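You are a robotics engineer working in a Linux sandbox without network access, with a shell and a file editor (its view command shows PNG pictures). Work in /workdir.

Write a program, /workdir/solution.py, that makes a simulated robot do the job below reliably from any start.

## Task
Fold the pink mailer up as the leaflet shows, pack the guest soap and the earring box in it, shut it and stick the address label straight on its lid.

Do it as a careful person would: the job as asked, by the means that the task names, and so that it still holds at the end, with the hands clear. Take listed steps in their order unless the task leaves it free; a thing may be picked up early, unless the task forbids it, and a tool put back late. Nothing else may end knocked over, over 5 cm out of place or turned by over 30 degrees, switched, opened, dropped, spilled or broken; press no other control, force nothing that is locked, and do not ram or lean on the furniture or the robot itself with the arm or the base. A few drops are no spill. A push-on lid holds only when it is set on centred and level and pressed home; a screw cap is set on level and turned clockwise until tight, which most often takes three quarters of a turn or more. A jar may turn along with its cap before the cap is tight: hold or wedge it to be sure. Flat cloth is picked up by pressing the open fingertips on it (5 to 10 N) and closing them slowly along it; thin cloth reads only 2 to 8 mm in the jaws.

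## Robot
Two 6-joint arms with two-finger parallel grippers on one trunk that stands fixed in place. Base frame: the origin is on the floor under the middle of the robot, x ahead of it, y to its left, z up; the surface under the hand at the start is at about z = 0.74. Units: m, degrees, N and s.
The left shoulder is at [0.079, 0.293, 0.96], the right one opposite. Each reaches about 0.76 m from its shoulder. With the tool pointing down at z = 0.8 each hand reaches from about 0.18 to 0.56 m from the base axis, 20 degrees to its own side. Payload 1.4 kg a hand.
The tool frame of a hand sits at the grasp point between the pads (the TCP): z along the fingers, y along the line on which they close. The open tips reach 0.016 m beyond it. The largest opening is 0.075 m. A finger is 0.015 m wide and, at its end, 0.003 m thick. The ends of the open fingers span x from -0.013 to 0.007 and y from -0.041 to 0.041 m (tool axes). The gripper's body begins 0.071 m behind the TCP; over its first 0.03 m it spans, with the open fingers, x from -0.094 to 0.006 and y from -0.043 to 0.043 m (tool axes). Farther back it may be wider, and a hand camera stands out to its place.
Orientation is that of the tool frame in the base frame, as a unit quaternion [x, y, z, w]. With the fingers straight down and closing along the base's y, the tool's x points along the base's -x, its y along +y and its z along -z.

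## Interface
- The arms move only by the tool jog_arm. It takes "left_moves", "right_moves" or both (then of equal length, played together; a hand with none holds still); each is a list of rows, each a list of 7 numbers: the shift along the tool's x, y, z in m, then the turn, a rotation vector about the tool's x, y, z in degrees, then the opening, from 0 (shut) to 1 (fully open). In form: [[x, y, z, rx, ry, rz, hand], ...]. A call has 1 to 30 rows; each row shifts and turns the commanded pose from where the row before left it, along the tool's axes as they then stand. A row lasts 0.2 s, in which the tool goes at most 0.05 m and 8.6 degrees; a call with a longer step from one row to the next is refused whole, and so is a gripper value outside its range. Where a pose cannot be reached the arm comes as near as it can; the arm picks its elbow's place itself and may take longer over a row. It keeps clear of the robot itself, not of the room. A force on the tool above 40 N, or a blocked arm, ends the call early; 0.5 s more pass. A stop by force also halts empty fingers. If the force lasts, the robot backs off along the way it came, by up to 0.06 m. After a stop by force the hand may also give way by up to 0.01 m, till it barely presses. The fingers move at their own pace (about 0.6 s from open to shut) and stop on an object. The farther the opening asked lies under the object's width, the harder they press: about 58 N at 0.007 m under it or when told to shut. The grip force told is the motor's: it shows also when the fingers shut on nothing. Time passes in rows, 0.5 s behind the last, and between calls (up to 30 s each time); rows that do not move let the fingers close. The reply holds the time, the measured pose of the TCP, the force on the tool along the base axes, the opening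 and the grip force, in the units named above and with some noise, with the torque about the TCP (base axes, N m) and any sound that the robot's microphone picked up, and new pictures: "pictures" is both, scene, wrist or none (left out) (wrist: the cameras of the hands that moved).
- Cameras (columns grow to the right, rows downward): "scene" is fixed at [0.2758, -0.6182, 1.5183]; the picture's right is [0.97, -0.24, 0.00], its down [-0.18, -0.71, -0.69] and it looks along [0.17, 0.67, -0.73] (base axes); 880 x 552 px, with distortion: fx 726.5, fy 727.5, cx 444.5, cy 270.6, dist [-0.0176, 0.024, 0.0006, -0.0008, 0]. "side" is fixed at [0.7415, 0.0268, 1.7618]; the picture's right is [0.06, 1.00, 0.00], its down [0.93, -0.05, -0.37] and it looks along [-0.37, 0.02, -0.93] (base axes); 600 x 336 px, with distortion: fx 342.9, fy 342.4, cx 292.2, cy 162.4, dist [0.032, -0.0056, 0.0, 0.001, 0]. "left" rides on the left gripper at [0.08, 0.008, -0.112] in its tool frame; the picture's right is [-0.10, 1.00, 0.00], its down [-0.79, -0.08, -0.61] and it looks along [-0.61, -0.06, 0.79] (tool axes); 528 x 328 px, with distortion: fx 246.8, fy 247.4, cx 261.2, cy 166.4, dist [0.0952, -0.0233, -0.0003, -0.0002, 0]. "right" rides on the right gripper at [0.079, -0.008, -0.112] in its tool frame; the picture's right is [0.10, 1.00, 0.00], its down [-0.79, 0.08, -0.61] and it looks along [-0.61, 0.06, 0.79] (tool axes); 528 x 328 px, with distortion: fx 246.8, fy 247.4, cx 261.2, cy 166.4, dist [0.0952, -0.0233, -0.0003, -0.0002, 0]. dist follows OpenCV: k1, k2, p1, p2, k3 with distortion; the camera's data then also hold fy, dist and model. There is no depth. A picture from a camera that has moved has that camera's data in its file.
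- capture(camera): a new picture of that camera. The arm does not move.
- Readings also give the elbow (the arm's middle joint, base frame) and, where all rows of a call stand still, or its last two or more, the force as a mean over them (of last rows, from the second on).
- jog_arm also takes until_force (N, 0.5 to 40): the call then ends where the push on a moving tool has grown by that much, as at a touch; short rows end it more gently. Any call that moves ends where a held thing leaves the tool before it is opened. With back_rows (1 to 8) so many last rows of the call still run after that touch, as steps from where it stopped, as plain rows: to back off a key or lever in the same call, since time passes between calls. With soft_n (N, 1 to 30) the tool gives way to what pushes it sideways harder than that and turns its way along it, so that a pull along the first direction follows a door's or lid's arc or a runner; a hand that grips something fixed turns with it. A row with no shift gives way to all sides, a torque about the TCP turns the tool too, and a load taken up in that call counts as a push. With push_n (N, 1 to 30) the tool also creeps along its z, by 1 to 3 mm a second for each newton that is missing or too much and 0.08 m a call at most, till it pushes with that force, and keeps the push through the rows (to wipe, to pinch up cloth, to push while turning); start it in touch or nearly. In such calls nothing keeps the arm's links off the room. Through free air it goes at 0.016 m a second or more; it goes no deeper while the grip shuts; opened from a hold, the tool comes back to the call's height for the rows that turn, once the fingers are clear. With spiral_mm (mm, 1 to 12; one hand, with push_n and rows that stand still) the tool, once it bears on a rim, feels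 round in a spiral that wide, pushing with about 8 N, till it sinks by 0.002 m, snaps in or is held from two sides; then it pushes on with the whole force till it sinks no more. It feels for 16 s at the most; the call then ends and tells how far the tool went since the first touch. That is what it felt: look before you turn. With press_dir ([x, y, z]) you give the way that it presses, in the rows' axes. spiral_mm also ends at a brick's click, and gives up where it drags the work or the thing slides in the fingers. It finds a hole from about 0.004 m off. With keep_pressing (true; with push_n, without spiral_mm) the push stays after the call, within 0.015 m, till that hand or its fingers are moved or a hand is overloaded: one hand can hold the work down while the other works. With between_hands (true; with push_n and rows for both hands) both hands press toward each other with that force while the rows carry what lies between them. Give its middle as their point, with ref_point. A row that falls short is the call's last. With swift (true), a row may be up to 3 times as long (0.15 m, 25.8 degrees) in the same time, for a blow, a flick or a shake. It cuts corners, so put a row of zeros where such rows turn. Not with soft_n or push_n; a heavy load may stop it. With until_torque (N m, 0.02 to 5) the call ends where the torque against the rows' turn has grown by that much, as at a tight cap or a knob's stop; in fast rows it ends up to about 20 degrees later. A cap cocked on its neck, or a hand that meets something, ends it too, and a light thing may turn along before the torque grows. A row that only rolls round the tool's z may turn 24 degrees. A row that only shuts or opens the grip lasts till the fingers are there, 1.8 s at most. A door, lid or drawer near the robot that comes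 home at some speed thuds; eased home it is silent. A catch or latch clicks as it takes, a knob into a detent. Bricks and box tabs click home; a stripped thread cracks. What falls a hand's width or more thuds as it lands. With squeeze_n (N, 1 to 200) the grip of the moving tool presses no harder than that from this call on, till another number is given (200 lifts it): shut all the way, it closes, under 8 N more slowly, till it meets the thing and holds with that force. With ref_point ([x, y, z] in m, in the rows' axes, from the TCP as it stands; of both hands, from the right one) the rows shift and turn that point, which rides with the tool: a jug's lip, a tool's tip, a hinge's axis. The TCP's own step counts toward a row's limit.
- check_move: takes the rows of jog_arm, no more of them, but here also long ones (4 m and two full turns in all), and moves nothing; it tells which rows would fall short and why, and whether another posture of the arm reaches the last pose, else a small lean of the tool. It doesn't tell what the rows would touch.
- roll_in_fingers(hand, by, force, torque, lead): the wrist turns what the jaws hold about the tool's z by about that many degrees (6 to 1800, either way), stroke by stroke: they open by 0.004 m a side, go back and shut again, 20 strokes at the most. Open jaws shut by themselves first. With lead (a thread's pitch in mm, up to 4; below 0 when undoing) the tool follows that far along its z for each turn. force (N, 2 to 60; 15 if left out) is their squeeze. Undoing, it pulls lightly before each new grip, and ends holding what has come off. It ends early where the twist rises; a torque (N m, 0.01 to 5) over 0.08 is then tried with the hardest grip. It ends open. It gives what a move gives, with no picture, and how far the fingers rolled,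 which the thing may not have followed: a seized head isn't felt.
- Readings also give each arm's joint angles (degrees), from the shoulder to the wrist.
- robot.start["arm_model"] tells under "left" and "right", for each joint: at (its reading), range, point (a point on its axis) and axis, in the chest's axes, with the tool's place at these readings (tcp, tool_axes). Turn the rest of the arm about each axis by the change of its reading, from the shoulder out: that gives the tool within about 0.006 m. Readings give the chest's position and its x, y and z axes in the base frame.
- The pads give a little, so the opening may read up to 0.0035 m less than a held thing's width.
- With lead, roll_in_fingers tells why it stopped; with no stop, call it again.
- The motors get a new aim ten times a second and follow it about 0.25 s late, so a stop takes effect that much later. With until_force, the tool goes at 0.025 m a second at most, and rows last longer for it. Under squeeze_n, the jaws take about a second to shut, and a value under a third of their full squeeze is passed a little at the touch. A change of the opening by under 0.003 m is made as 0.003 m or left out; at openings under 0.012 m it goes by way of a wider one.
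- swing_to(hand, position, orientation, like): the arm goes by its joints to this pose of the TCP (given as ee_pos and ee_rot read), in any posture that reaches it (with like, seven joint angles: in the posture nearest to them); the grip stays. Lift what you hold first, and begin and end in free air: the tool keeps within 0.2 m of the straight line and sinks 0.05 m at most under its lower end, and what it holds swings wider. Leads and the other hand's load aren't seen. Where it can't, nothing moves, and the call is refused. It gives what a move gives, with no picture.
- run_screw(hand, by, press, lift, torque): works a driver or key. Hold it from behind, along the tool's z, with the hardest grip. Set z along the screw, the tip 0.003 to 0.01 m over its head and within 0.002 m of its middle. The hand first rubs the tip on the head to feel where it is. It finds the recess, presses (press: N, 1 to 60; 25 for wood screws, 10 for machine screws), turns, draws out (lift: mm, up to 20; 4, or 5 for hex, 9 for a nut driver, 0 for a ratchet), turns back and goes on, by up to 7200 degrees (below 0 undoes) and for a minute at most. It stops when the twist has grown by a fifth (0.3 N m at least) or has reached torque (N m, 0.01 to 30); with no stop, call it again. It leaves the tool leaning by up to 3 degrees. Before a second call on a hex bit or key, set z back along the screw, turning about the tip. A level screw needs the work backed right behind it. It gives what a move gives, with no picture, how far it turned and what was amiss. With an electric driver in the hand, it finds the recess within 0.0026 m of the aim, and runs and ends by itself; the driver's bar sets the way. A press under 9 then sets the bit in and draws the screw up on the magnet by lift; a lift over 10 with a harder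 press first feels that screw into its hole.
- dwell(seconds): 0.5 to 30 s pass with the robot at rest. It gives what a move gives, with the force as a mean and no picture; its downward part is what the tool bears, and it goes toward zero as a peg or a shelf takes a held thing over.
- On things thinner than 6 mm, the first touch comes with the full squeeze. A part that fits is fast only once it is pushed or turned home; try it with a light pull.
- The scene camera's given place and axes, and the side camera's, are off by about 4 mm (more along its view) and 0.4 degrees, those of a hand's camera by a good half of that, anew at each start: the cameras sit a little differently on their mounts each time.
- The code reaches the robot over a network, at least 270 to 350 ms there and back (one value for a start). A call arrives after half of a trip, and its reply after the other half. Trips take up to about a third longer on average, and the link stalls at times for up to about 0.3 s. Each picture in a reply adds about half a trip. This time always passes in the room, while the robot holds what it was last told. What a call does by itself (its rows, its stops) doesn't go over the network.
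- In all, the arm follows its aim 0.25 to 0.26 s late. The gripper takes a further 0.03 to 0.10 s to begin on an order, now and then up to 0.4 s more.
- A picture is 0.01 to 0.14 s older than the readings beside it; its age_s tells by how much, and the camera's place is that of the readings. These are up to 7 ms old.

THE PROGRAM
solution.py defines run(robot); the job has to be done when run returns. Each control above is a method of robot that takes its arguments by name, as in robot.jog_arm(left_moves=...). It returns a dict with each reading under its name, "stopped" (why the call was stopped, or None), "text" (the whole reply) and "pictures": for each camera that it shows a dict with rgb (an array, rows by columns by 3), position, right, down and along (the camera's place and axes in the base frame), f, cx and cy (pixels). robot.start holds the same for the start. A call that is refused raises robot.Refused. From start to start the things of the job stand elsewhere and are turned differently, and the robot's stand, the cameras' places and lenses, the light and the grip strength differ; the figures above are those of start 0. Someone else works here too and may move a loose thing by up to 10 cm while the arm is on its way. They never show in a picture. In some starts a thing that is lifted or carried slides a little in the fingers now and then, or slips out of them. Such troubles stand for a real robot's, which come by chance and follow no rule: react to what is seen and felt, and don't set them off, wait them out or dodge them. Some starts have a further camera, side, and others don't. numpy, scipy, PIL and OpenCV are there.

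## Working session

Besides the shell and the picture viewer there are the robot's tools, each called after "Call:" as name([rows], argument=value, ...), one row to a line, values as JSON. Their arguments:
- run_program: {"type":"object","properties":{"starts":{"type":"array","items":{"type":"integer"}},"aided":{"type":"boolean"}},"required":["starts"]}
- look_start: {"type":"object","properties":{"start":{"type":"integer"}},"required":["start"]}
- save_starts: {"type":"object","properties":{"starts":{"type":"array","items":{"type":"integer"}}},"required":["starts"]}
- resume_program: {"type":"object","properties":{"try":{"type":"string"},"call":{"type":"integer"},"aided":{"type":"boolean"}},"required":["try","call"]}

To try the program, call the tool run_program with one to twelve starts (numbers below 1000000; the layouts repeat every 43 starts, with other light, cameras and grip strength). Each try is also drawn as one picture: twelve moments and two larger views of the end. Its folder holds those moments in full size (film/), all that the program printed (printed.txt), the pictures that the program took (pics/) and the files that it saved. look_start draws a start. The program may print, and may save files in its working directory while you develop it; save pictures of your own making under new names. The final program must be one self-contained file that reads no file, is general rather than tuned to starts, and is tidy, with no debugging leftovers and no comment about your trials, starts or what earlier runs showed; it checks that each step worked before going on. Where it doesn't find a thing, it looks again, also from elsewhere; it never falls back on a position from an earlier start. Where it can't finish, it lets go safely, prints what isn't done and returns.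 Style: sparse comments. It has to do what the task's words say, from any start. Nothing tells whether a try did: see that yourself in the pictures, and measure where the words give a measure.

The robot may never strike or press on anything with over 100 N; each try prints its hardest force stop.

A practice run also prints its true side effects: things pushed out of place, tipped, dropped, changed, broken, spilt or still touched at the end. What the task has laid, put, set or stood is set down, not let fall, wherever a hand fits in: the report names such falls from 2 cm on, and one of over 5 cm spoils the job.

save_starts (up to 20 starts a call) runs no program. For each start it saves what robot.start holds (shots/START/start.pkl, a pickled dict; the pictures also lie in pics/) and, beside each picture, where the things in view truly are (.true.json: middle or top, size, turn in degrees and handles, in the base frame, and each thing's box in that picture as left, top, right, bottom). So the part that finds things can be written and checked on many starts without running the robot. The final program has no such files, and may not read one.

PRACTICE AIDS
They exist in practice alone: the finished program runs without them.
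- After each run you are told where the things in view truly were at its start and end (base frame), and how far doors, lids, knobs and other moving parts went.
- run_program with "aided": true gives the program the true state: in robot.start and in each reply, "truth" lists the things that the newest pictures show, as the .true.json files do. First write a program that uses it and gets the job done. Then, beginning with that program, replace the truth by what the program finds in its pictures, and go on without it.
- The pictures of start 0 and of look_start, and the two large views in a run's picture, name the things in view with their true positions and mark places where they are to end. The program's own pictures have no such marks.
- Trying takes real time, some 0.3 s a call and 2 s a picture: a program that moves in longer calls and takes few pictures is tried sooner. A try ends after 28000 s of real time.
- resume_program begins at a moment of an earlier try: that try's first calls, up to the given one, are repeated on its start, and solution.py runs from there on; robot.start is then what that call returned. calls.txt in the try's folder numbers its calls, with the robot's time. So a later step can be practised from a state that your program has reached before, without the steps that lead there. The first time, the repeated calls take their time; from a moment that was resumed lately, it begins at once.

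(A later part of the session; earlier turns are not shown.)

```bash
cd /workdir; cat dev/core.py
```

```text
import re

import cv2
import numpy as np
from scipy.ndimage import map_coordinates
from scipy.spatial.transform import Rotation

# Lengths are in mm and angles in degrees. The mailer's frame has its origin on the table under
# the middle of the base, X to the right and Y toward the lid.
HANDS = ("left", "right")
OTHER = {"left": "right", "right": "left"}
SIDE = {"left": -1, "right": 1}
TABLE = 740.0
X, Y, Z = np.eye(3)
OPEN = 75.0
CARD = 3.0


class Trouble(Exception):
    pass


class Unreachable(Trouble):
    pass


class Blocked(Trouble):
    pass


def vec(*v):
    return np.array(v, float)


def unit(v):
    return np.asarray(v, float) / np.linalg.norm(v)


def sin(a):
    return np.sin(np.radians(a))


def cos(a):
    return np.cos(np.radians(a))


def wrap(a, period=360.0):
    return (a + period / 2) % period - period / 2


def rot(v):
    return cv2.Rodrigues(np.radians(np.asarray(v, float)))[0]


def rotvec(R):
    return np.degrees(cv2.Rodrigues(R)[0].ravel())


def pose(p=(0, 0, 0), R=None):
    T = np.eye(4)
    T[:3, 3] = p
    if R is not None:
        T[:3, :3] = R
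    return T


def inv(T):
    return pose(-T[:3, :3].T @ T[:3, 3], T[:3, :3].T)


def at(T, P):
    return np.asarray(P, float) @ T[:3, :3].T + T[:3, 3]


def about(point, v):
    R = rot(v)
    return pose(point - R @ point, R)


def nudge(x):
    return pose(x[:3], rot(x[3:]))


def offset(T):
    return np.r_[T[:3, 3], rotvec(T[:3, :3])]


def blend(A, B, s):
    R = A[:3, :3] @ rot(s * rotvec(A[:3, :3].T @ B[:3, :3]))
    return pose(A[:3, 3] + s * (B[:3, 3] - A[:3, 3]), R)


def flat_pose(x, y, yaw):
    return pose((x, y, TABLE), rot((0, 0, yaw)))


def yaw_of(T):
    return np.degrees(np.arctan2(T[1, 0], T[0, 0]))


def carried(T):
    """Turns a small shift and turn in T's frame into the same motion in T's parent frame."""
    R = T[:3, :3]
    A = np.zeros((6, 6))
    A[:3, :3] = A[3:, 3:] = R
    A[:3, 3:] = np.cross(T[:3, 3], R.T).T * np.pi / 180
    return A


# ---------------------------------------------------------------- the blank

def make_panels():
    def mirrored(half):
        return half + [(-x, y) for x, y in half[::-1] if x]

    def strip(a, b, ya, yb):
        return [(a, -ya), (b, -yb), (b, yb), (a, ya)]

    panels = {
        "base": (None, None, None, strip(-93.3, 93.3, 51.5, 51.5)),
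        "front": ("base", (0, -51.5), -X, mirrored(
            [(0, -102), (7, -105), (10, -112), (90, -112), (90, -51.5)])),
        "back": ("base", (0, 51.5), X, mirrored([(90, 51.5), (90, 112.4)])),
        "lid": ("back", (0, 112.4), X, mirrored([(82.1, 112.4), (82.1, 212.1)])),
        "tuck": ("lid", (0, 212.1), X, mirrored([(79, 212.1), (79, 250), (74, 262), (62, 267)])),
    }
    ear = [(90, 54), (135, 54), (139, 58), (139, 94), (114, 109), (90, 110)]
    wing = [(82.1, 113), (100, 118), (120, 133), (135, 158), (135, 188), (82.1, 205)]
    for hand, s in SIDE.items():
        for name, parent, x, shape in (
                ("front ear", "front", 90, [(a, -b) for a, b in ear[::-1]]),
                ("back ear", "back", 90, ear),
                ("wing", "lid", 82.1, wing),
                ("wall", "base", 93.3, strip(93.3, 154.3, 52, 52)),
                ("top", hand + " wall", 154.3, strip(154.3, 161.1, 50, 50)),
                ("inner", hand + " top", 161.1, strip(161.1, 221, 48, 46))):
            panels[f"{hand} {name}"] = (parent, (s * x, 0), -s * Y, [(s * a, b) for a, b in shape[::s]])
    return panels


PANELS = make_panels()


def panel_poses(angles):
    T = {}
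    for name, (parent, point, axis, _) in PANELS.items():
        if parent is None:
            T[name] = np.eye(4)
        else:
            T[name] = T[parent] @ about(vec(*point, CARD / 2), axis * angles.get(name, 0.0))
    return T


def panel_rim(shape, step=4.0, trim=3.0):
    P = np.c_[shape, np.full(len(shape), CARD)]
    rim = []
    for a, b in zip(P, np.roll(P, -1, 0)):
        t = unit(b - a)
        rim += [(a + t * s, t, np.cross(t, Z)) for s in np.arange(trim, np.linalg.norm(b - a) - trim + 1, step)]
    return np.array(rim)


def blank_outline():
    shapes = [np.array(panel[3], np.float32) for panel in PANELS.values()]
    rim, owner = [], []
    for name, panel in PANELS.items():
        for point in panel_rim(panel[3]):
            if all(cv2.pointPolygonTest(s, tuple((point[0] + 5 * point[2])[:2]), False) < 0 for s in shapes):
                rim.append(point)
                owner.append(name)
    return np.array(rim), np.array(owner)


OUTLINE, OWNER = blank_outline()

# Silhouette of an open finger (tool frame): its outer edge, then the far edge of its inner face.
FINGER_EDGES = ([(7, 55.3, -38), (7, 49.3, -24), (7, 43.9, -10), (7, 41.7, 4), (7, 40.5, 10)],
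                [(-7.8, 37.5, 12), (-18.2, 37.5, 0), (-27, 37.5, -14), (-37.5, 37.5, -30)])
FINGER_END = (5.4, 38.7, 16)
TIP = vec(-1, 0, 16)


# ---------------------------------------------------------------- pictures

class View:
    def __init__(self, picture):
        self.rgb = np.ascontiguousarray(picture["rgb"])
        axes = np.stack([picture["right"], picture["down"], picture["along"]], 1)
        self.T = pose(1000 * np.asarray(picture["position"]), Rotation.from_matrix(axes).as_matrix())
        self.focal = vec(picture["f"], picture.get("fy", picture["f"]))
        self.centre = vec(picture["cx"], picture["cy"])
        self.dist = list(picture.get("dist", [0.0] * 5))
        self.log = np.log(cv2.GaussianBlur(self.rgb.astype(np.float32), (0, 0), 0.7) + 12)
        self.light = self.log.mean(2)
        self.pink = self.log[..., 2] - self.log[..., 1]
        self.dark = np.percentile(self.light, 80) - 0.65

    def pixels(self, P):
        """Projects points given in the camera's frame."""
        z = np.maximum(P[..., 2], 1e-3)
        x, y = P[..., 0] / z, P[..., 1] / z
        k1, k2, p1, p2, k3 = self.dist
        r2 = np.minimum(x * x + y * y, 2.2)
        g = 1 + r2 * (k1 + r2 * (k2 + r2 * k3))
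        u = np.stack([x * g + 2 * p1 * x * y + p2 * (r2 + 2 * x * x),
                      y * g + 2 * p2 * x * y + p1 * (r2 + 2 * y * y)], -1)
        return np.clip(u * self.focal + self.centre, -1e4, 1e4)

    def project(self, P):
        return self.pixels(at(inv(self.T), P))

    def sample(self, image, u):
        return map_coordinates(image, [u[..., 1], u[..., 0]], order=1, cval=np.nan)

    def from_above(self, image, grid):
        u = self.project(grid).astype(np.float32)
        return cv2.remap(image, u[..., 0], u[..., 1], cv2.INTER_LINEAR, borderValue=(np.nan,) * 4)

    def edges(self, T, rim, reach, fingers=False):
        """Seeks the edge across each rim point (place, tangent, outward). T leads to the camera's frame."""
        Q = at(T, rim[:, 0])
        u = self.pixels(Q)
        n = (self.pixels(at(T, rim[:, 0] + rim[:, 1])) - u)[:, ::-1] * (1, -1)
        n *= np.sign(((self.pixels(at(T, rim[:, 0] + rim[:, 2])) - u) * n).sum(1))[:, None]
        n /= np.linalg.norm(n, axis=1)[:, None] + 1e-9
        s = np.arange(-reach - 2, reach + 2.01, 0.5)
        line = u[:, None] + n[:, None] * s[:, None]
        light = self.sample(self.light, line)
        if fingers:
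            level = np.exp(light)
            drop = (level[:, 8:] - level[:, :-8]) / 250 * (light[:, :-8] < self.dark)
        else:
            pink = self.sample(self.pink, line)
            drop = (pink[:, :-8] - pink[:, 8:]) * (np.minimum(light[:, :-8], light[:, 8:]) > self.dark)
        drop = np.nan_to_num(drop)
        peak = drop.max(1)
        near = abs(np.arange(drop.shape[1]) - drop.argmax(1)[:, None]) < 7
        w = np.clip(drop - 0.6 * peak[:, None], 0, None) * near
        miss = w @ s[4:-4] / (w.sum(1) + 1e-9)
        slope = np.stack([((self.pixels(at(nudge(e * 0.05), Q)) - u) * n).sum(1) / 0.05 for e in np.eye(6)], 1)
        return miss, slope, (peak > 0.17) & (abs(miss) < reach - 0.6)

    def fit(self, T, rim, reaches, spread, fingers=False):
        """Refines T. Returns it, its information matrix in the camera's frame and the points that agree."""
        prior = np.diag(1 / np.asarray(spread, float) ** 2) if np.ndim(spread) == 1 else spread
        T0 = T
        for reach in reaches:
            miss, slope, found = self.edges(T, rim, reach, fingers)
            gone = offset(T @ inv(T0))
            x = np.zeros(6)
            for _ in range(6):
                w = found / (1 + ((miss - slope @ x) / max(reach / 5, 0.5)) ** 2) / max(reach / 4, 1) ** 2
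                info = slope.T @ (slope * w[:, None])
                x = np.linalg.solve(info + prior, slope.T @ (w * miss) - prior @ gone)
            T = nudge(x) @ T
        return T, info, found & (abs(miss - slope @ x) < 1.2)


def finger_rim():
    rim = []
    for edge, outward in zip(FINGER_EDGES, (Y, -Y)):
        edge = np.array(edge, float)
        for a, b in zip(edge[:-1], edge[1:]):
            rim += [(a + s * (b - a), unit(b - a), outward) for s in (0.2, 0.5, 0.8)]
    rim = np.array(rim + [(FINGER_END, Y, Z)] * 3)
    return np.concatenate([rim, rim * (1, -1, 1)])


FINGERS = finger_rim()


# ---------------------------------------------------------------- arms

class Arm:
    JOINTS = [0, 1, 3, 4, 5, 6]
    STIFFNESS = vec(270, 400, 300, 17, 14, 9)

    def __init__(self, model, chest):
        pick = lambda key: np.array(model[key], float)[self.JOINTS]
        self.home, self.limits = pick("at"), pick("range")
        self.points = at(chest, 1000 * pick("point"))
        self.axes = np.array([chest[:3, :3] @ unit(a) for a in pick("axis")])
        axes = Rotation.from_matrix(np.array(model["tool_axes"]).T).as_matrix()
        self.tool = chest @ pose(1000 * np.array(model["tcp"]), axes)
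        self.error = np.zeros(6)
        self.mount = np.eye(4)

    def chain(self, q):
        T, points, axes = np.eye(4), [], []
        for p, a, turn in zip(self.points, self.axes, q - self.home):
            points.append(at(T, p))
            axes.append(T[:3, :3] @ a)
            T = T @ about(p, a * turn)
        return T @ self.tool, np.array(points), np.array(axes)

    def forward(self, q):
        return self.chain(q)[0]

    def guess(self, T):
        wrist = at(T, (-43, 0, -167))[:2] - self.points[0, :2]
        heading = np.degrees(np.arctan2(wrist[1], wrist[0]))
        roll = wrap(np.degrees(np.arctan2(-T[1, 0], -T[0, 0])) - heading)
        sense = np.sign(self.axes[0, 2])
        return vec(sense * heading, 35, 80, 50, 90, -sense * np.clip(roll, -110, 110))

    def solve(self, T, near=None):
        for q in ([] if near is None else [near]) + [self.guess(T)]:
            for _ in range(30):
                C, points, axes = self.chain(q)
                e = np.r_[T[:3, 3] - C[:3, 3], 3 * rotvec(T[:3, :3] @ C[:3, :3].T)]
                if e @ e < 0.003:
                    return q
                J = np.c_[np.radians(np.cross(axes, C[:3, 3] - points)), 3 * axes].T
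                dq = np.linalg.solve(J.T @ J + 0.002 * np.eye(6), J.T @ e)
                q = np.clip(q + dq * min(1, 25 / abs(dq).max()), self.limits[:, 0] - 6, self.limits[:, 1] + 6)
        raise Unreachable("a pose is out of reach")

    def joints_for(self, T, near=None, margin=0.5):
        """The joint readings at which the tool truly is at T."""
        q = self.solve(T, near) - self.error
        if (q < self.limits[:, 0] + margin).any() or (q > self.limits[:, 1] - margin).any():
            raise Unreachable("a pose lies beyond a joint's range")
        return q

    def room(self, q):
        """The wrist's distance from the trunk."""
        wrist = abs(self.chain(q)[1][3:, :2])
        return np.linalg.norm(np.maximum(wrist - (80, 150), 0), axis=1).min()

    def strain(self, q, force, tip):
        """How far the soft joints' aim has to lead for the tool's tip to push with that force."""
        T, points, axes = self.chain(q + self.error)
        return np.degrees(np.cross(axes, at(T, tip) - points) @ force / 1000 / self.STIFFNESS)

    def truly(self, q, reading):
        return self.forward(q + self.error) @ inv(self.forward(q)) @ reading


class Calibration:
    """Finds each arm's joint errors and camera seat from its pictures of the blank and of its own fingers."""

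    def __init__(self, arms):
        self.arms = arms
        self.seat = {h: (np.diag([1 / 2.3 ** 2] * 3 + [1 / 0.3 ** 2] * 3), np.zeros(6)) for h in HANDS}
        self.sights, self.places, self.priors = [], [], []

    def new_place(self, M, spread):
        self.places.append(M)
        self.priors.append((M, 1 / np.asarray(spread, float) ** 2))

    def add_fingers(self, hand, view, reading):
        T0 = inv(view.T) @ reading
        T, info, good = view.fit(T0, FINGERS, (9, 5, 3), [2.3] * 3 + [0.3] * 3, fingers=True)
        if good.sum() > 20:
            H, b = self.seat[hand]
            self.seat[hand] = (H + info / 8, b + info / 8 @ offset(T0 @ inv(T)))

    def add(self, hand, q, given, T, info):
        floor = carried(pose((0, 0, 130)))
        floor = floor @ np.diag([0.6 ** 2] * 3 + [0.2 ** 2] * 3) @ floor.T
        weight = np.linalg.inv(np.linalg.inv(info / 6 + 1e-6 * np.eye(6)) + floor)
        self.sights.append((hand, q, given, T, weight, len(self.places) - 1))

    def solve(self):
        size = 25 + 3 * len(self.places)
        for turn_no in range(4):
            H, b = np.zeros((size, size)), np.zeros(size)
            for k, hand in enumerate(HANDS):
                arm, (seat, pull) = self.arms[hand], self.seat[hand]
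                joints, mount = slice(12 * k, 12 * k + 6), slice(12 * k + 6, 12 * k + 12)
                H[joints, joints] = np.diag(1 / vec(1, 2, 2.5, 3, 3, 3) ** 2)
                b[joints] = -H[joints, joints] @ arm.error
                H[mount, mount] = seat
                b[mount] = pull - seat @ offset(arm.mount)
            H[24, 24] = 1 / 1.5 ** 2
            b[24] = (TABLE - self.places[0][2, 3]) * H[24, 24]
            for i, (M, (M0, weight)) in enumerate(zip(self.places, self.priors)):
                place = slice(25 + 3 * i, 28 + 3 * i)
                H[place, place] = np.diag(weight)
                b[place] = weight * offset(inv(M) @ M0)[[0, 1, 5]]
            self.misfit = []
            for hand, q, given, T, weight, i in self.sights:
                arm, k = self.arms[hand], HANDS.index(hand)
                C = arm.truly(q, given) @ arm.mount
                _, points, axes = arm.chain(q + arm.error)
                local = carried(inv(C))
                J = np.zeros((6, size))
                J[:, 12 * k:12 * k + 6] = local @ np.c_[np.radians(np.cross(points, axes)), axes].T
                J[:, 12 * k + 6:12 * k + 12] = np.eye(6)
                J[:, [25 + 3 * i, 26 + 3 * i, 27 + 3 * i, 24]] = -carried(inv(C) @ self.places[i])[:, [0, 1, 5, 2]]
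                e = offset(inv(C) @ self.places[i] @ inv(T))
                self.misfit.append(e @ weight @ e)
                if turn_no > 1:
                    weight = weight / (1 + self.misfit[-1] / 25)
                H += J.T @ weight @ J
                b += J.T @ weight @ e
            x = np.linalg.solve(H, b)
            for k, hand in enumerate(HANDS):
                self.arms[hand].error = self.arms[hand].error + x[12 * k:12 * k + 6]
                self.arms[hand].mount = self.arms[hand].mount @ nudge(x[12 * k + 6:12 * k + 12])
            for i, (dx, dy, turn) in enumerate(x[25:].reshape(-1, 3)):
                self.places[i] = self.places[i] @ nudge(vec(dx, dy, x[24], 0, 0, turn))
        self.covariance = np.linalg.inv(H)
        return self.places[-1]


def table_grid(centre, half, cell, height):
    x = np.arange(-half, half + cell / 2, cell)
    gx, gy = np.meshgrid(centre[0] + x, centre[1] + x)
    return np.stack([gx, gy, np.full_like(gx, TABLE + height)], -1)


def card_evidence(view, grid):
    """Per cell of the grid: +1 on pink card, -1 on anything else that is lit, 0 where hidden or unseen."""
    red = view.log[..., 0] - view.log[..., 1]
    card = (view.pink > -0.07) & (red > 0.13)
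    image = np.where(view.light > view.dark, np.where(card, 1, -1), 0).astype(np.float32)
    return np.nan_to_num(view.from_above(image, grid))


def match_blank(evidence, grid, yaws):
    cell = grid[0, 1, 0] - grid[0, 0, 0]
    half = int(300 / cell)
    padded = np.pad(evidence, half).astype(np.float32)
    best = (-np.inf,)
    for yaw in yaws:
        mask = np.zeros((2 * half + 1,) * 2, np.uint8)
        R = rot((0, 0, yaw))[:2, :2]
        for panel in PANELS.values():
            corners = np.array(panel[3]) @ R.T / cell + half
            cv2.fillPoly(mask, [np.round(16 * corners).astype(np.int32)], 1, shift=4)
        ring = cv2.dilate(mask, np.ones((int(40 / cell) | 1,) * 2, np.uint8))
        score = cv2.matchTemplate(padded, 2.0 * mask.astype(np.float32) - ring, cv2.TM_CCORR) / ring.sum()
        j, i = np.unravel_index(score.argmax(), score.shape)
        if score[j, i] > best[0]:
            best = (score[j, i], flat_pose(*grid[j, i, :2], yaw))
    return best


# ---------------------------------------------------------------- moving

def facing(point, body):
    """Tool axes with the fingers along point and the gripper's body, opposite its camera, toward body."""
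    z = unit(point)
    x = unit(z * (z @ body) - body)
    return np.c_[x, np.cross(z, x), z]


def leaning(*tilts):
    """The fingers' direction: down, tilted by each (direction, angle)."""
    return unit(sum((np.asarray(d) * sin(a) / cos(a) for d, a in tilts), -Z))


def finger_tip(R, side, gap, x=-1.0):
    """The end of the inner face of the finger that lies toward side."""
    return vec(x, np.sign(R[:, 1] @ side) * gap / 2, 16)


def placed(M, p, R, tip=TIP):
    return M @ pose(np.asarray(p, float) - R @ tip, R)


class Rig:
    def __init__(self, robot):
        self.robot = robot
        self.reply = robot.start
        axes = Rotation.from_matrix(np.array(self.reply["chest axes"]).T).as_matrix()
        chest = pose(1000 * np.array(self.reply["chest position"]), axes)
        self.arms = {h: Arm(self.reply["arm_model"][h], chest) for h in HANDS}
        self.aim = {h: self.reading(h) for h in HANDS}
        self.gap = {h: OPEN for h in HANDS}
        self.adrift = set()

    def reading(self, hand):
        return pose(1000 * np.array(self.reply[hand + "_ee_pos"]),
                    Rotation.from_quat(self.reply[hand + "_ee_rot"]).as_matrix())

    def joints(self, hand):
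        return np.array(self.reply[hand + "_joint angles"], float)[Arm.JOINTS]

    def width(self, hand):
        return 1000 * self.reply[hand + "_width"]

    def tool(self, hand):
        return self.arms[hand].truly(self.joints(hand), self.reading(hand))

    def command(self, hand, T, force=(0, 0, 0), tip=TIP):
        arm = self.arms[hand]
        q = arm.joints_for(T, self.joints(hand))
        return arm.forward(q + arm.strain(q, force, tip))

    def reaches(self, hand, *poses, room=0):
        arm = self.arms[hand]
        try:
            return all(arm.room(arm.joints_for(T, margin=3)) >= room for T in poses)
        except Unreachable:
            return False

    def eased(self, hand, T, most=40):
        """T, with the fingers leaning away from the shoulder as far as is needed to reach it."""
        tip = at(T, TIP)
        outward = unit((tip - self.arms[hand].points[0]) * (1, 1, 0))
        for lean in range(0, most + 1, 4):
            leant = about(tip, np.cross(outward, Z) * lean) @ T
            if self.reaches(hand, leant):
                return leant
        raise Unreachable("a place is out of reach")

    def play(self, paths, gaps=None, rest=0, pictures="none", **options):
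        """Runs rows of commanded poses. Returns False if a held thing left the fingers on the way."""
        gaps = gaps or {}
        paths = {h: list(paths.get(h) or [self.aim[h]]) for h in HANDS if h in paths or h in gaps}
        count = max(len(p) for p in [*paths.values(), *map(np.atleast_1d, gaps.values())]) + rest
        pad = lambda items: list(items) + [items[-1]] * (count - len(items))
        paths = {h: pad(p) for h, p in paths.items()}
        gaps = {h: pad(np.atleast_1d(gaps.get(h, self.gap[h]))) for h in paths}
        done, kept = 0, True
        while done < count:
            part, rows = {}, {}
            for h, path in paths.items():
                part[h] = [self.aim[h]]
                for T in path[done:done + 30]:
                    d = offset(inv(part[h][-1]) @ T)
                    share = min(1, 49 / (np.linalg.norm(d[:3]) + 1e-9), 8.5 / (np.linalg.norm(d[3:]) + 1e-9))
                    part[h].append(part[h][-1] @ nudge(share * d))
                steps = [offset(inv(a) @ b) / (1000, 1000, 1000, 1, 1, 1) for a, b in zip(part[h], part[h][1:])]
                rows[h + "_moves"] = [[*map(float, s), float(np.clip(g / OPEN, 0, 1))]
                                      for s, g in zip(steps, gaps[h][done:])]
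            row = min(count - done, 30)
            self.reply = self.robot.jog_arm(**rows, pictures=pictures if done + row == count else "none", **options)
            why = self.reply["stopped"] or "".join(str(v) for k, v in self.reply.items() if "out of reach" in k)
            named = re.search(r"row (\d+)", why)
            row = min(row, int(named.group(1))) if named else row
            done += row
            for h in paths:
                self.gap[h] = gaps[h][done - 1]
                self.aim[h] = self.reading(h) if why else part[h][row]
            if why:
                self.adrift |= set(HANDS)
                kept = False
                if "left the tool" not in why:
                    raise Blocked(why)
        return kept

    def settle(self):
        """After a stop the commanded pose is known only roughly; a swing in free air sets it anew."""
        for hand in sorted(self.adrift):
            T = self.aim[hand]
            try:
                self.reply = self.robot.swing_to(
                    hand=hand, position=list(T[:3, 3] / 1000), like=list(self.reply[hand + "_joint angles"]),
                    orientation=list(Rotation.from_matrix(T[:3, :3]).as_quat()))
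            except self.robot.Refused:
                continue
            self.adrift.discard(hand)

    def line(self, hand, commands, step=35.0, turn=8.0, start=None):
        path, last = [], self.aim[hand] if start is None else start
        for T in commands:
            d = offset(inv(last) @ T)
            n = max(1, int(np.ceil(max(np.linalg.norm(d[:3]) / step, np.linalg.norm(d[3:]) / turn) - 1e-6)))
            path += [blend(last, T, (i + 1) / n) for i in range(n)]
            last = T
        return path

    def route(self, hand, poses, step=35.0, turn=8.0, start=None):
        return self.line(hand, [self.command(hand, T) for T in poses], step, turn, start)

    def move(self, hand, poses, gap=None, step=35.0, **options):
        return self.play({hand: self.route(hand, poses, step)}, None if gap is None else {hand: gap}, **options)

    def swing(self, hand, T, start=None):
        """Rows to T on which the tool goes straight and the wrist rolls the way that its range allows."""
        arm = self.arms[hand]
        start = self.aim[hand] if start is None else start
        a, b = arm.solve(start, self.joints(hand)), arm.joints_for(T)
        end = arm.forward(b)
        for n in range(1, 80):
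            d = offset(inv(start) @ end)
            if n < max(np.linalg.norm(d[:3]) / 45, np.linalg.norm(d[3:]) / 8.3):
                continue
            path = [start] + [arm.forward(a + (b - a) * (i + 1) / n) for i in range(n)]
            for i, P in enumerate(path[1:]):
                P[2, 3] = max(P[2, 3], start[2, 3] + (end[2, 3] - start[2, 3]) * (i + 1) / n - 3)
            steps = np.array([offset(inv(p) @ q) for p, q in zip(path, path[1:])])
            if np.linalg.norm(steps[:, :3], axis=1).max() < 48 and np.linalg.norm(steps[:, 3:], axis=1).max() < 8.5:
                return path[1:]
        raise Unreachable("no way to a pose")

    def rise(self, hand, height, step=30.0):
        lack = height - at(self.tool(hand), TIP)[2]
        return self.route(hand, [self.eased(hand, pose(Z * lack) @ self.tool(hand))], step) if lack > 8 else []

    def cross(self, hand, T, height, step=30.0, start=None):
        """Rows across at a clear height and down to T."""
        above = self.eased(hand, pose(Z * max(0, height - at(T, TIP)[2])) @ T)
        path = self.swing(hand, above, start)
        return path if np.allclose(above, T) else path + self.route(hand, [T], step, start=path[-1])

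    def view(self, camera):
        picture = self.reply.get("pictures", {}).get(camera)
        return View(picture if picture is not None else self.robot.capture(camera=camera)["pictures"][camera])

    def camera(self, hand, view):
        return self.arms[hand].truly(self.joints(hand), view.T) @ self.arms[hand].mount
```

```bash
cd /workdir; sed -n 1,300p dev/job.py
```

```text
from core import *

FEEDER, LID = 75.0, 64.0


def flat_rim(angles):
    T = panel_poses(angles)
    return OUTLINE[[T[name][2, 2] > 0.9999 for name in OWNER]]


class Stroke:
    """Rows for one hand, laid out in the mailer's frame as the path of one fingertip."""

    def __init__(self, rig, hand, R, side=(0, 0, 0), gap=0.0):
        self.rig, self.hand = rig, hand
        self.finger = np.sign(np.round(R[:, 1] @ side, 3))
        self.p, self.R, self.gap, self.force = None, R, gap, np.zeros(3)
        self.path, self.gaps, self.forces = [], [], []
        self.floor = 0.0

    def tip(self, R, gap):
        return vec(np.clip(-1 - 30 * R[2, 0], -5, 4.5), self.finger * gap / 2, 16)

    def pose(self, p, R, gap):
        return placed(self.rig.M, p + self.floor * Z, R, self.tip(R, gap))

    def add(self, rows):
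        self.path += rows
        self.gaps += [self.gap] * len(rows)
        self.forces += [self.force] * len(rows)
        return self

    def arrive(self, p, height=90, step=25.0):
        gap, self.gap, self.p = self.gap, self.rig.gap[self.hand], np.asarray(p, float)
        self.add(self.rig.rise(self.hand, TABLE + height, step))
        self.gap = gap
        start = self.path[-1] if self.path else None
        return self.add(self.rig.cross(self.hand, self.pose(p, self.R, gap), TABLE + height, step, start))

    def to(self, p=None, R=None, gap=None, force=(0, 0, 0), step=12.0, rows=1):
        p = self.p if p is None else np.asarray(p, float)
        R, gap = self.R if R is None else R, self.gap if gap is None else gap
        p0, R0, gap0, force0, turn = self.p, self.R, self.gap, self.force, rotvec(R @ self.R.T)
        sizes = np.linalg.norm(p - p0) / step, np.linalg.norm(turn) / 7, abs(gap - gap0) / 20, rows
        arm = self.rig.arms[self.hand]
        bend = arm.joints_for(self.pose(p, R, gap)) - arm.joints_for(self.pose(p0, R0, gap0))
        count = int(np.ceil(max(*sizes, abs(bend[:4]).max() / max(4, step / 3)) - 1e-6))
        for s in np.arange(1, count + 1) / count:
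            self.p, self.R = p0 + s * (p - p0), rot(s * turn) @ R0
            self.gap, self.force = gap0 + s * (gap - gap0), force0 + s * (force - force0)
            T = self.rig.command(self.hand, self.pose(self.p, self.R, self.gap),
                                 self.rig.M[:3, :3] @ self.force, self.tip(self.R, self.gap))
            self.add(self.rig.line(self.hand, [T], 45, 8.4, self.path[-1] if self.path else None))
        return self

    def reached(self):
        return at(inv(self.rig.M) @ self.rig.tool(self.hand), self.tip(self.R, self.gap)) - self.floor * Z

    def touched(self, height):
        """Takes heights from here on from the surface that the fingertip presses on."""
        error = self.reached()[2] - height
        self.floor, self.p = self.floor + error, self.p - error * Z

    def stay(self):
        """Goes on from where the fingertip now is."""
        self.p = self.reached() * (1, 1, 0) + self.p * Z

    def by(self, d, **how):
        return self.to(self.p + d, **how)

    def wait(self, rows):
        return self.to(force=self.force, rows=rows)


class Crease:
    """A crease of the flat blank, and the upright plane in which its flap is folded."""

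    def __init__(self, origin, inward, length):
        self.origin, self.inward, self.length = vec(*origin, 0), inward, length

    def point(self, u, z):
        return self.origin + u * self.inward + z * Z

    def along(self, angle):
        return Z * sin(angle) - self.inward * cos(angle)

    def arc(self, angle, radius):
        return self.origin + Z * CARD / 2 + radius * self.along(angle)

    def tilted(self, R, tilt):
        return rot(np.cross(self.inward, Z) * tilt) @ R


def upright(body, lean):
    return facing(leaning((body, lean)), body)


class Job(Rig):
    def __init__(self, robot):
        super().__init__(robot)
        self.calibration = Calibration(self.arms)
        self.angles = {}
        self.M = None

    def find_blank(self):
        view = self.view("scene")
        grid = table_grid((430, 0), 400, 8, CARD)
        _, M = match_blank(card_evidence(view, grid), grid, range(0, 360, 6))
        T, _, _ = view.fit(inv(view.T) @ M, OUTLINE, (12, 7, 4, 3), [30] * 3 + [2] * 3)
        M = view.T @ T
        ray = M[:3, 3] - view.T[:3, 3]
        self.M = flat_pose(*(M[:3, 3] + ray * (TABLE - M[2, 3]) / ray[2] / 2)[:2], yaw_of(M))
        self.calibration.new_place(self.M, (7, 7, 0.6))

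    def sight(self, hand, rough=False):
        """Adds a hand's picture of the flat parts of the blank to the calibration."""
        view = self.view(hand)
        given = view.T
        if self.width(hand) > OPEN - 1:
            self.calibration.add_fingers(hand, view, self.reading(hand))
        view.T, M, rim = self.camera(hand, view), self.M, flat_rim(self.angles)
        if rough:
            grid = table_grid(M[:2, 3], 330, 5, CARD)
            _, M = match_blank(card_evidence(view, grid), grid, yaw_of(M) + np.arange(-12, 13, 3))
        reaches = (22, 14, 8, 5, 3, 3) if rough else (12, 7, 4, 3)
        T, info, good = view.fit(inv(view.T) @ M, rim, reaches, [25] * 3 + [5] * 3)
        if good.sum() > 40:
            self.calibration.add(hand, self.joints(hand), given, T, info)

    def calibrate(self):
        for k, (p, lean, body) in enumerate((
                ((170, -40, 170), [], (-0.8, 0.6)),
                ((175, 40, 110), [(-X, 15)], (-1, -0.4)),
                ((120, -110, 110), [(-X, 30)], (0, 1)),
                ((175, -20, 100), [(Y, 30)], (-1, 0.1)))):
            paths = {}
            for h, s in SIDE.items():
                flip = vec(s, 1, 1)
                R = facing(leaning(*lean) * flip, vec(*body, 0) * flip)
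                paths[h] = self.cross(h, self.eased(h, placed(flat_pose(*self.M[:2, 3], -90), p * flip, R)), TABLE + 100)
            self.play(paths, rest=1, pictures="wrist")
            for h in HANDS:
                self.sight(h, rough=k == 0)
            self.M = self.calibration.solve()

    def locate(self):
        pass

    def run(self, *strokes, **options):
        paths = {s.hand: s.path for s in strokes}
        gaps = {s.hand: [self.gap[s.hand]] + s.gaps for s in strokes}
        for s in strokes:
            s.path, s.gaps, s.forces = [], [], []
        return self.play(paths, gaps, **options)

    def here(self, hand):
        """A stroke that begins where the hand is."""
        T = inv(self.M) @ self.tool(hand)
        stroke = Stroke(self, hand, T[:3, :3], gap=self.gap[hand])
        stroke.p = stroke.reached()
        return stroke

    def pin(self, hand, p, force=9, height=90, lean=25, tilt=8, heading=0, above=14):
        """Shut fingers, leaning away from the other hand, that press on the card."""
        inward = -SIDE[hand] * X
        R = facing(leaning((inward, lean), (Y, tilt)), inward * cos(heading) + Y * sin(heading))
        p = vec(*p, CARD)[:3]
        R = self.M[:3, :3].T @ self.eased(hand, placed(self.M, p, R))[:3, :3]
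        stroke = Stroke(self, hand, R).arrive(p + (above - CARD) * Z, height)
        return stroke.to(p, step=6).to(force=-Z * force, rows=2)

    def aside(self, hand, height=100):
        s, square = SIDE[hand], inv(self.M) @ flat_pose(*self.M[:2, 3], -90)
        T = self.eased(hand, placed(self.M @ square, (s * 210, -40, 140), upright(unit((-s, 1, 0)), 10)))
        return Stroke(self, hand, self.M[:3, :3].T @ T[:3, :3], gap=OPEN).arrive(at(square, (s * 210, -40, 140)), height)

    def clear(self):
        strokes = [self.aside(hand, 110) for hand in HANDS]
        self.run(*(stroke.wait(1) for stroke in strokes), pictures="wrist")
        for hand in HANDS:
            drift = offset(inv(self.aim[hand]) @ self.reading(hand))
            if np.linalg.norm(drift[:3]) > 9 or np.linalg.norm(drift[3:]) > 3:
                self.aim[hand] = self.reading(hand)
                self.adrift.add(hand)
        self.settle()
        self.locate()

    def stance(self, hand, crease, body, lean, *keys):
        """Tool axes for work on a crease: leaning along it no more than it takes to reach the keys (u, z, tilt)."""
        for lean in range(lean, 40, 3):
            R = upright(body, lean)
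            if self.reaches(hand, *(placed(self.M, crease.point(u, z), crease.tilted(R, tilt)) for u, z, tilt in keys)):
                return R
        raise Unreachable("a flap is out of reach")

    def catch(self, hand, crease, R, pin, push=6):
        """Sets one fingertip on the table and lets it slide up against a flat flap's cut edge."""
        length = crease.length
        stroke = Stroke(self, hand, crease.tilted(R, 4), -crease.inward, OPEN)
        stroke.arrive(crease.point(-length - 6, 10), 70).to(crease.point(-length - 6, -2), force=-7 * Z, step=5)
        self.run(stroke.wait(1))
        stroke.touched(0)
        stroke.to(crease.point(-length, 0), force=push * crease.inward - 7 * Z, rows=2)
        stroke.to(force=push * crease.inward - Z, rows=5)
        self.brace(pin, stroke)
        return stroke

    def brace(self, pin, stroke, share=0.6):
        """Lets the pinning hand lean against the stroke's push, row by row."""
        for force in stroke.forces[len(pin.path):]:
            pin.to(force=pin.force * Z - share * force * (1, 1, 0), rows=1, step=200)

    def carry(self, stroke, pin, crease, R, keys):
        """Takes a flap through the keys: angle, radius less its length, tilt, opening, thrust along it, push across it."""
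        for angle, short, tilt, gap, thrust, push in keys:
            force = push * crease.along(angle + 90) - thrust * crease.along(angle)
            stroke.to(crease.arc(angle, crease.length - short) - Z, crease.tilted(R, tilt), gap, force, step=18)
        self.brace(pin, stroke)

    def let_up(self, stroke, pin, crease):
        for angle in range(155, 60, -20):
            stroke.to(crease.arc(angle, crease.length - 8), step=20)
        stroke.to(crease.arc(70, crease.length + 25), step=20)
        self.brace(pin, stroke)
        self.run(stroke, pin, pictures="wrist")

    def fold_back_ear(self, hand, thrust=10):
        s = SIDE[hand]
        crease = Crease((s * 90, 76), -s * X, 49)
        R = self.stance(hand, crease, Y, 3, (30, 50, 0), (60, 5, 20))
        pin = self.pin(OTHER[hand], (-s * 46, 82), 20, lean=30)
        self.run(pin, self.aside(hand), pictures="wrist")
        self.locate()
        pin.stay()
        if self.angles.get(hand + " back ear", 0) < 12:
            stroke = self.catch(hand, crease, R, pin)
            self.carry(stroke, pin, crease, R, [(angle, 0, 4, OPEN, share * thrust, 1)
                                                for angle, share in ((8, 0.8), (20, 1), (35, 1), (50, 0.8))])
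            self.carry(stroke, pin, crease, R, ((68, 0, 6, 55, 5, 2), (88, 4, 12, 35, 3, 2)))
        else:
            stroke = Stroke(self, hand, crease.tilted(R, 20), -crease.inward, 35).arrive(crease.point(-58, 4), 70)
            self.carry(stroke, pin, crease, R, [(angle, short, 20, 35, 0, 1) for angle, short in ((4, 4), (20, 7), (45, 10), (68, 10), (88, 10))])
        self.run(stroke, pin, pictures="wrist")
        self.carry(stroke, pin, crease, R, [(angle, 10, 20, 25, 0, push) for angle, push in ((108, 2), (130, 3), (150, 3), (172, 9))])
        self.run(stroke, pin, pictures="wrist")
        self.let_up(stroke, pin, crease)

    def fold_front(self, hand, thrust=11):
        """Tips the base and front wall up together to get a finger under the wall, then folds the wall right over."""
        s = SIDE[hand]
        crease, R = Crease((s * 40, -51.5), Y, 60.5), upright(-s * X, 26)
        on_base = lambda: self.pin(OTHER[hand], (-s * 30, 21), 22, 50, lean=33, tilt=-4, heading=35, above=26)
        raised = self.angles["front"] > 25
        pin = on_base() if raised else self.pin(OTHER[hand], (-s * 25, 78), 20, lean=32, tilt=-4, heading=30)
        self.run(pin, self.aside(hand), pictures="wrist")
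        self.locate()
        pin.stay()
        if raised or self.angles["back"] > 14:
            stroke = Stroke(self, hand, crease.tilted(R, 22), -Y, OPEN).arrive(crease.point(-74, 30), 110)
        else:
            whole, steep = Crease((s * 50, 51.5), Y, 163.5), upright(-s * X, 10)
            stroke = self.catch(hand, whole, steep, pin)
            self.carry(stroke, pin, whole, steep, [
                (angle, 0, tilt, OPEN, share * thrust, 1) for angle, tilt, share in
                ((3, 4, 0.8), (8, 4, 1), (14, 4, 1), (21, 4, 0.85), (28, 6, 0.65), (36, 10, 0.45), (45, 15, 0.35))])
            self.run(stroke, pin, pictures="wrist")
            stroke.to(whole.arc(42, 180), step=20).to(whole.arc(25, 182), step=25)
        stroke.to(crease.point(-72, 9), crease.tilted(R, 28), step=20).to(crease.point(-47, 9))
        self.brace(pin, stroke)
        self.run(stroke, pin, pictures="wrist")
        if not raised:
            pin = on_base()
            self.run(pin, pictures="wrist")
            self.locate()
            pin.stay()
        self.carry(stroke, pin, crease, R, (
            (22, 10, 28, OPEN, 0, 2), (38, 12, 28, OPEN, 0, 4), (56, 14, 28, 65, 0, 5), (76, 14, 24, 50, 0, 6),
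            (94, 13, 21, 38, 0, 6), (112, 13, 21, 30, 0, 6)))
        self.run(stroke, pin, pictures="wrist")
        self.locate()
        if self.angles["front"] < 75:
            raise Trouble("the front wall did not come up")
        pin.stay()
        self.carry(stroke, pin, crease, R, [(angle, 10, 21, 25, 0, push) for angle, push in ((134, 7), (150, 10), (162, 14), (172, 20))])
        self.run(stroke.wait(1), pin, pictures="wrist")
        self.let_up(stroke, pin, crease)

    def lift_side(self, hand, thrust=10):
        s = SIDE[hand]
        crease = Crease((s * 157.7, 24), -s * X, 63.3)
        R = self.stance(hand, crease, Y, 0, (20, 60, 0))
        pin = self.pin(OTHER[hand], (-s * 50, 20), 15)
        self.run(pin, self.aside(hand), pictures="wrist")
        self.locate()
        pin.stay()
        stroke = self.catch(hand, crease, R, pin)
        self.carry(stroke, pin, crease, R, [(angle, 0, 4, OPEN, thrust * (1 - angle / 150), 1) for angle in (8, 18, 30, 44, 58, 70)])
        self.run(stroke, pin, pictures="wrist")
        stroke.to(crease.arc(70, crease.length + 20), rows=2)
        self.brace(pin, stroke)
```

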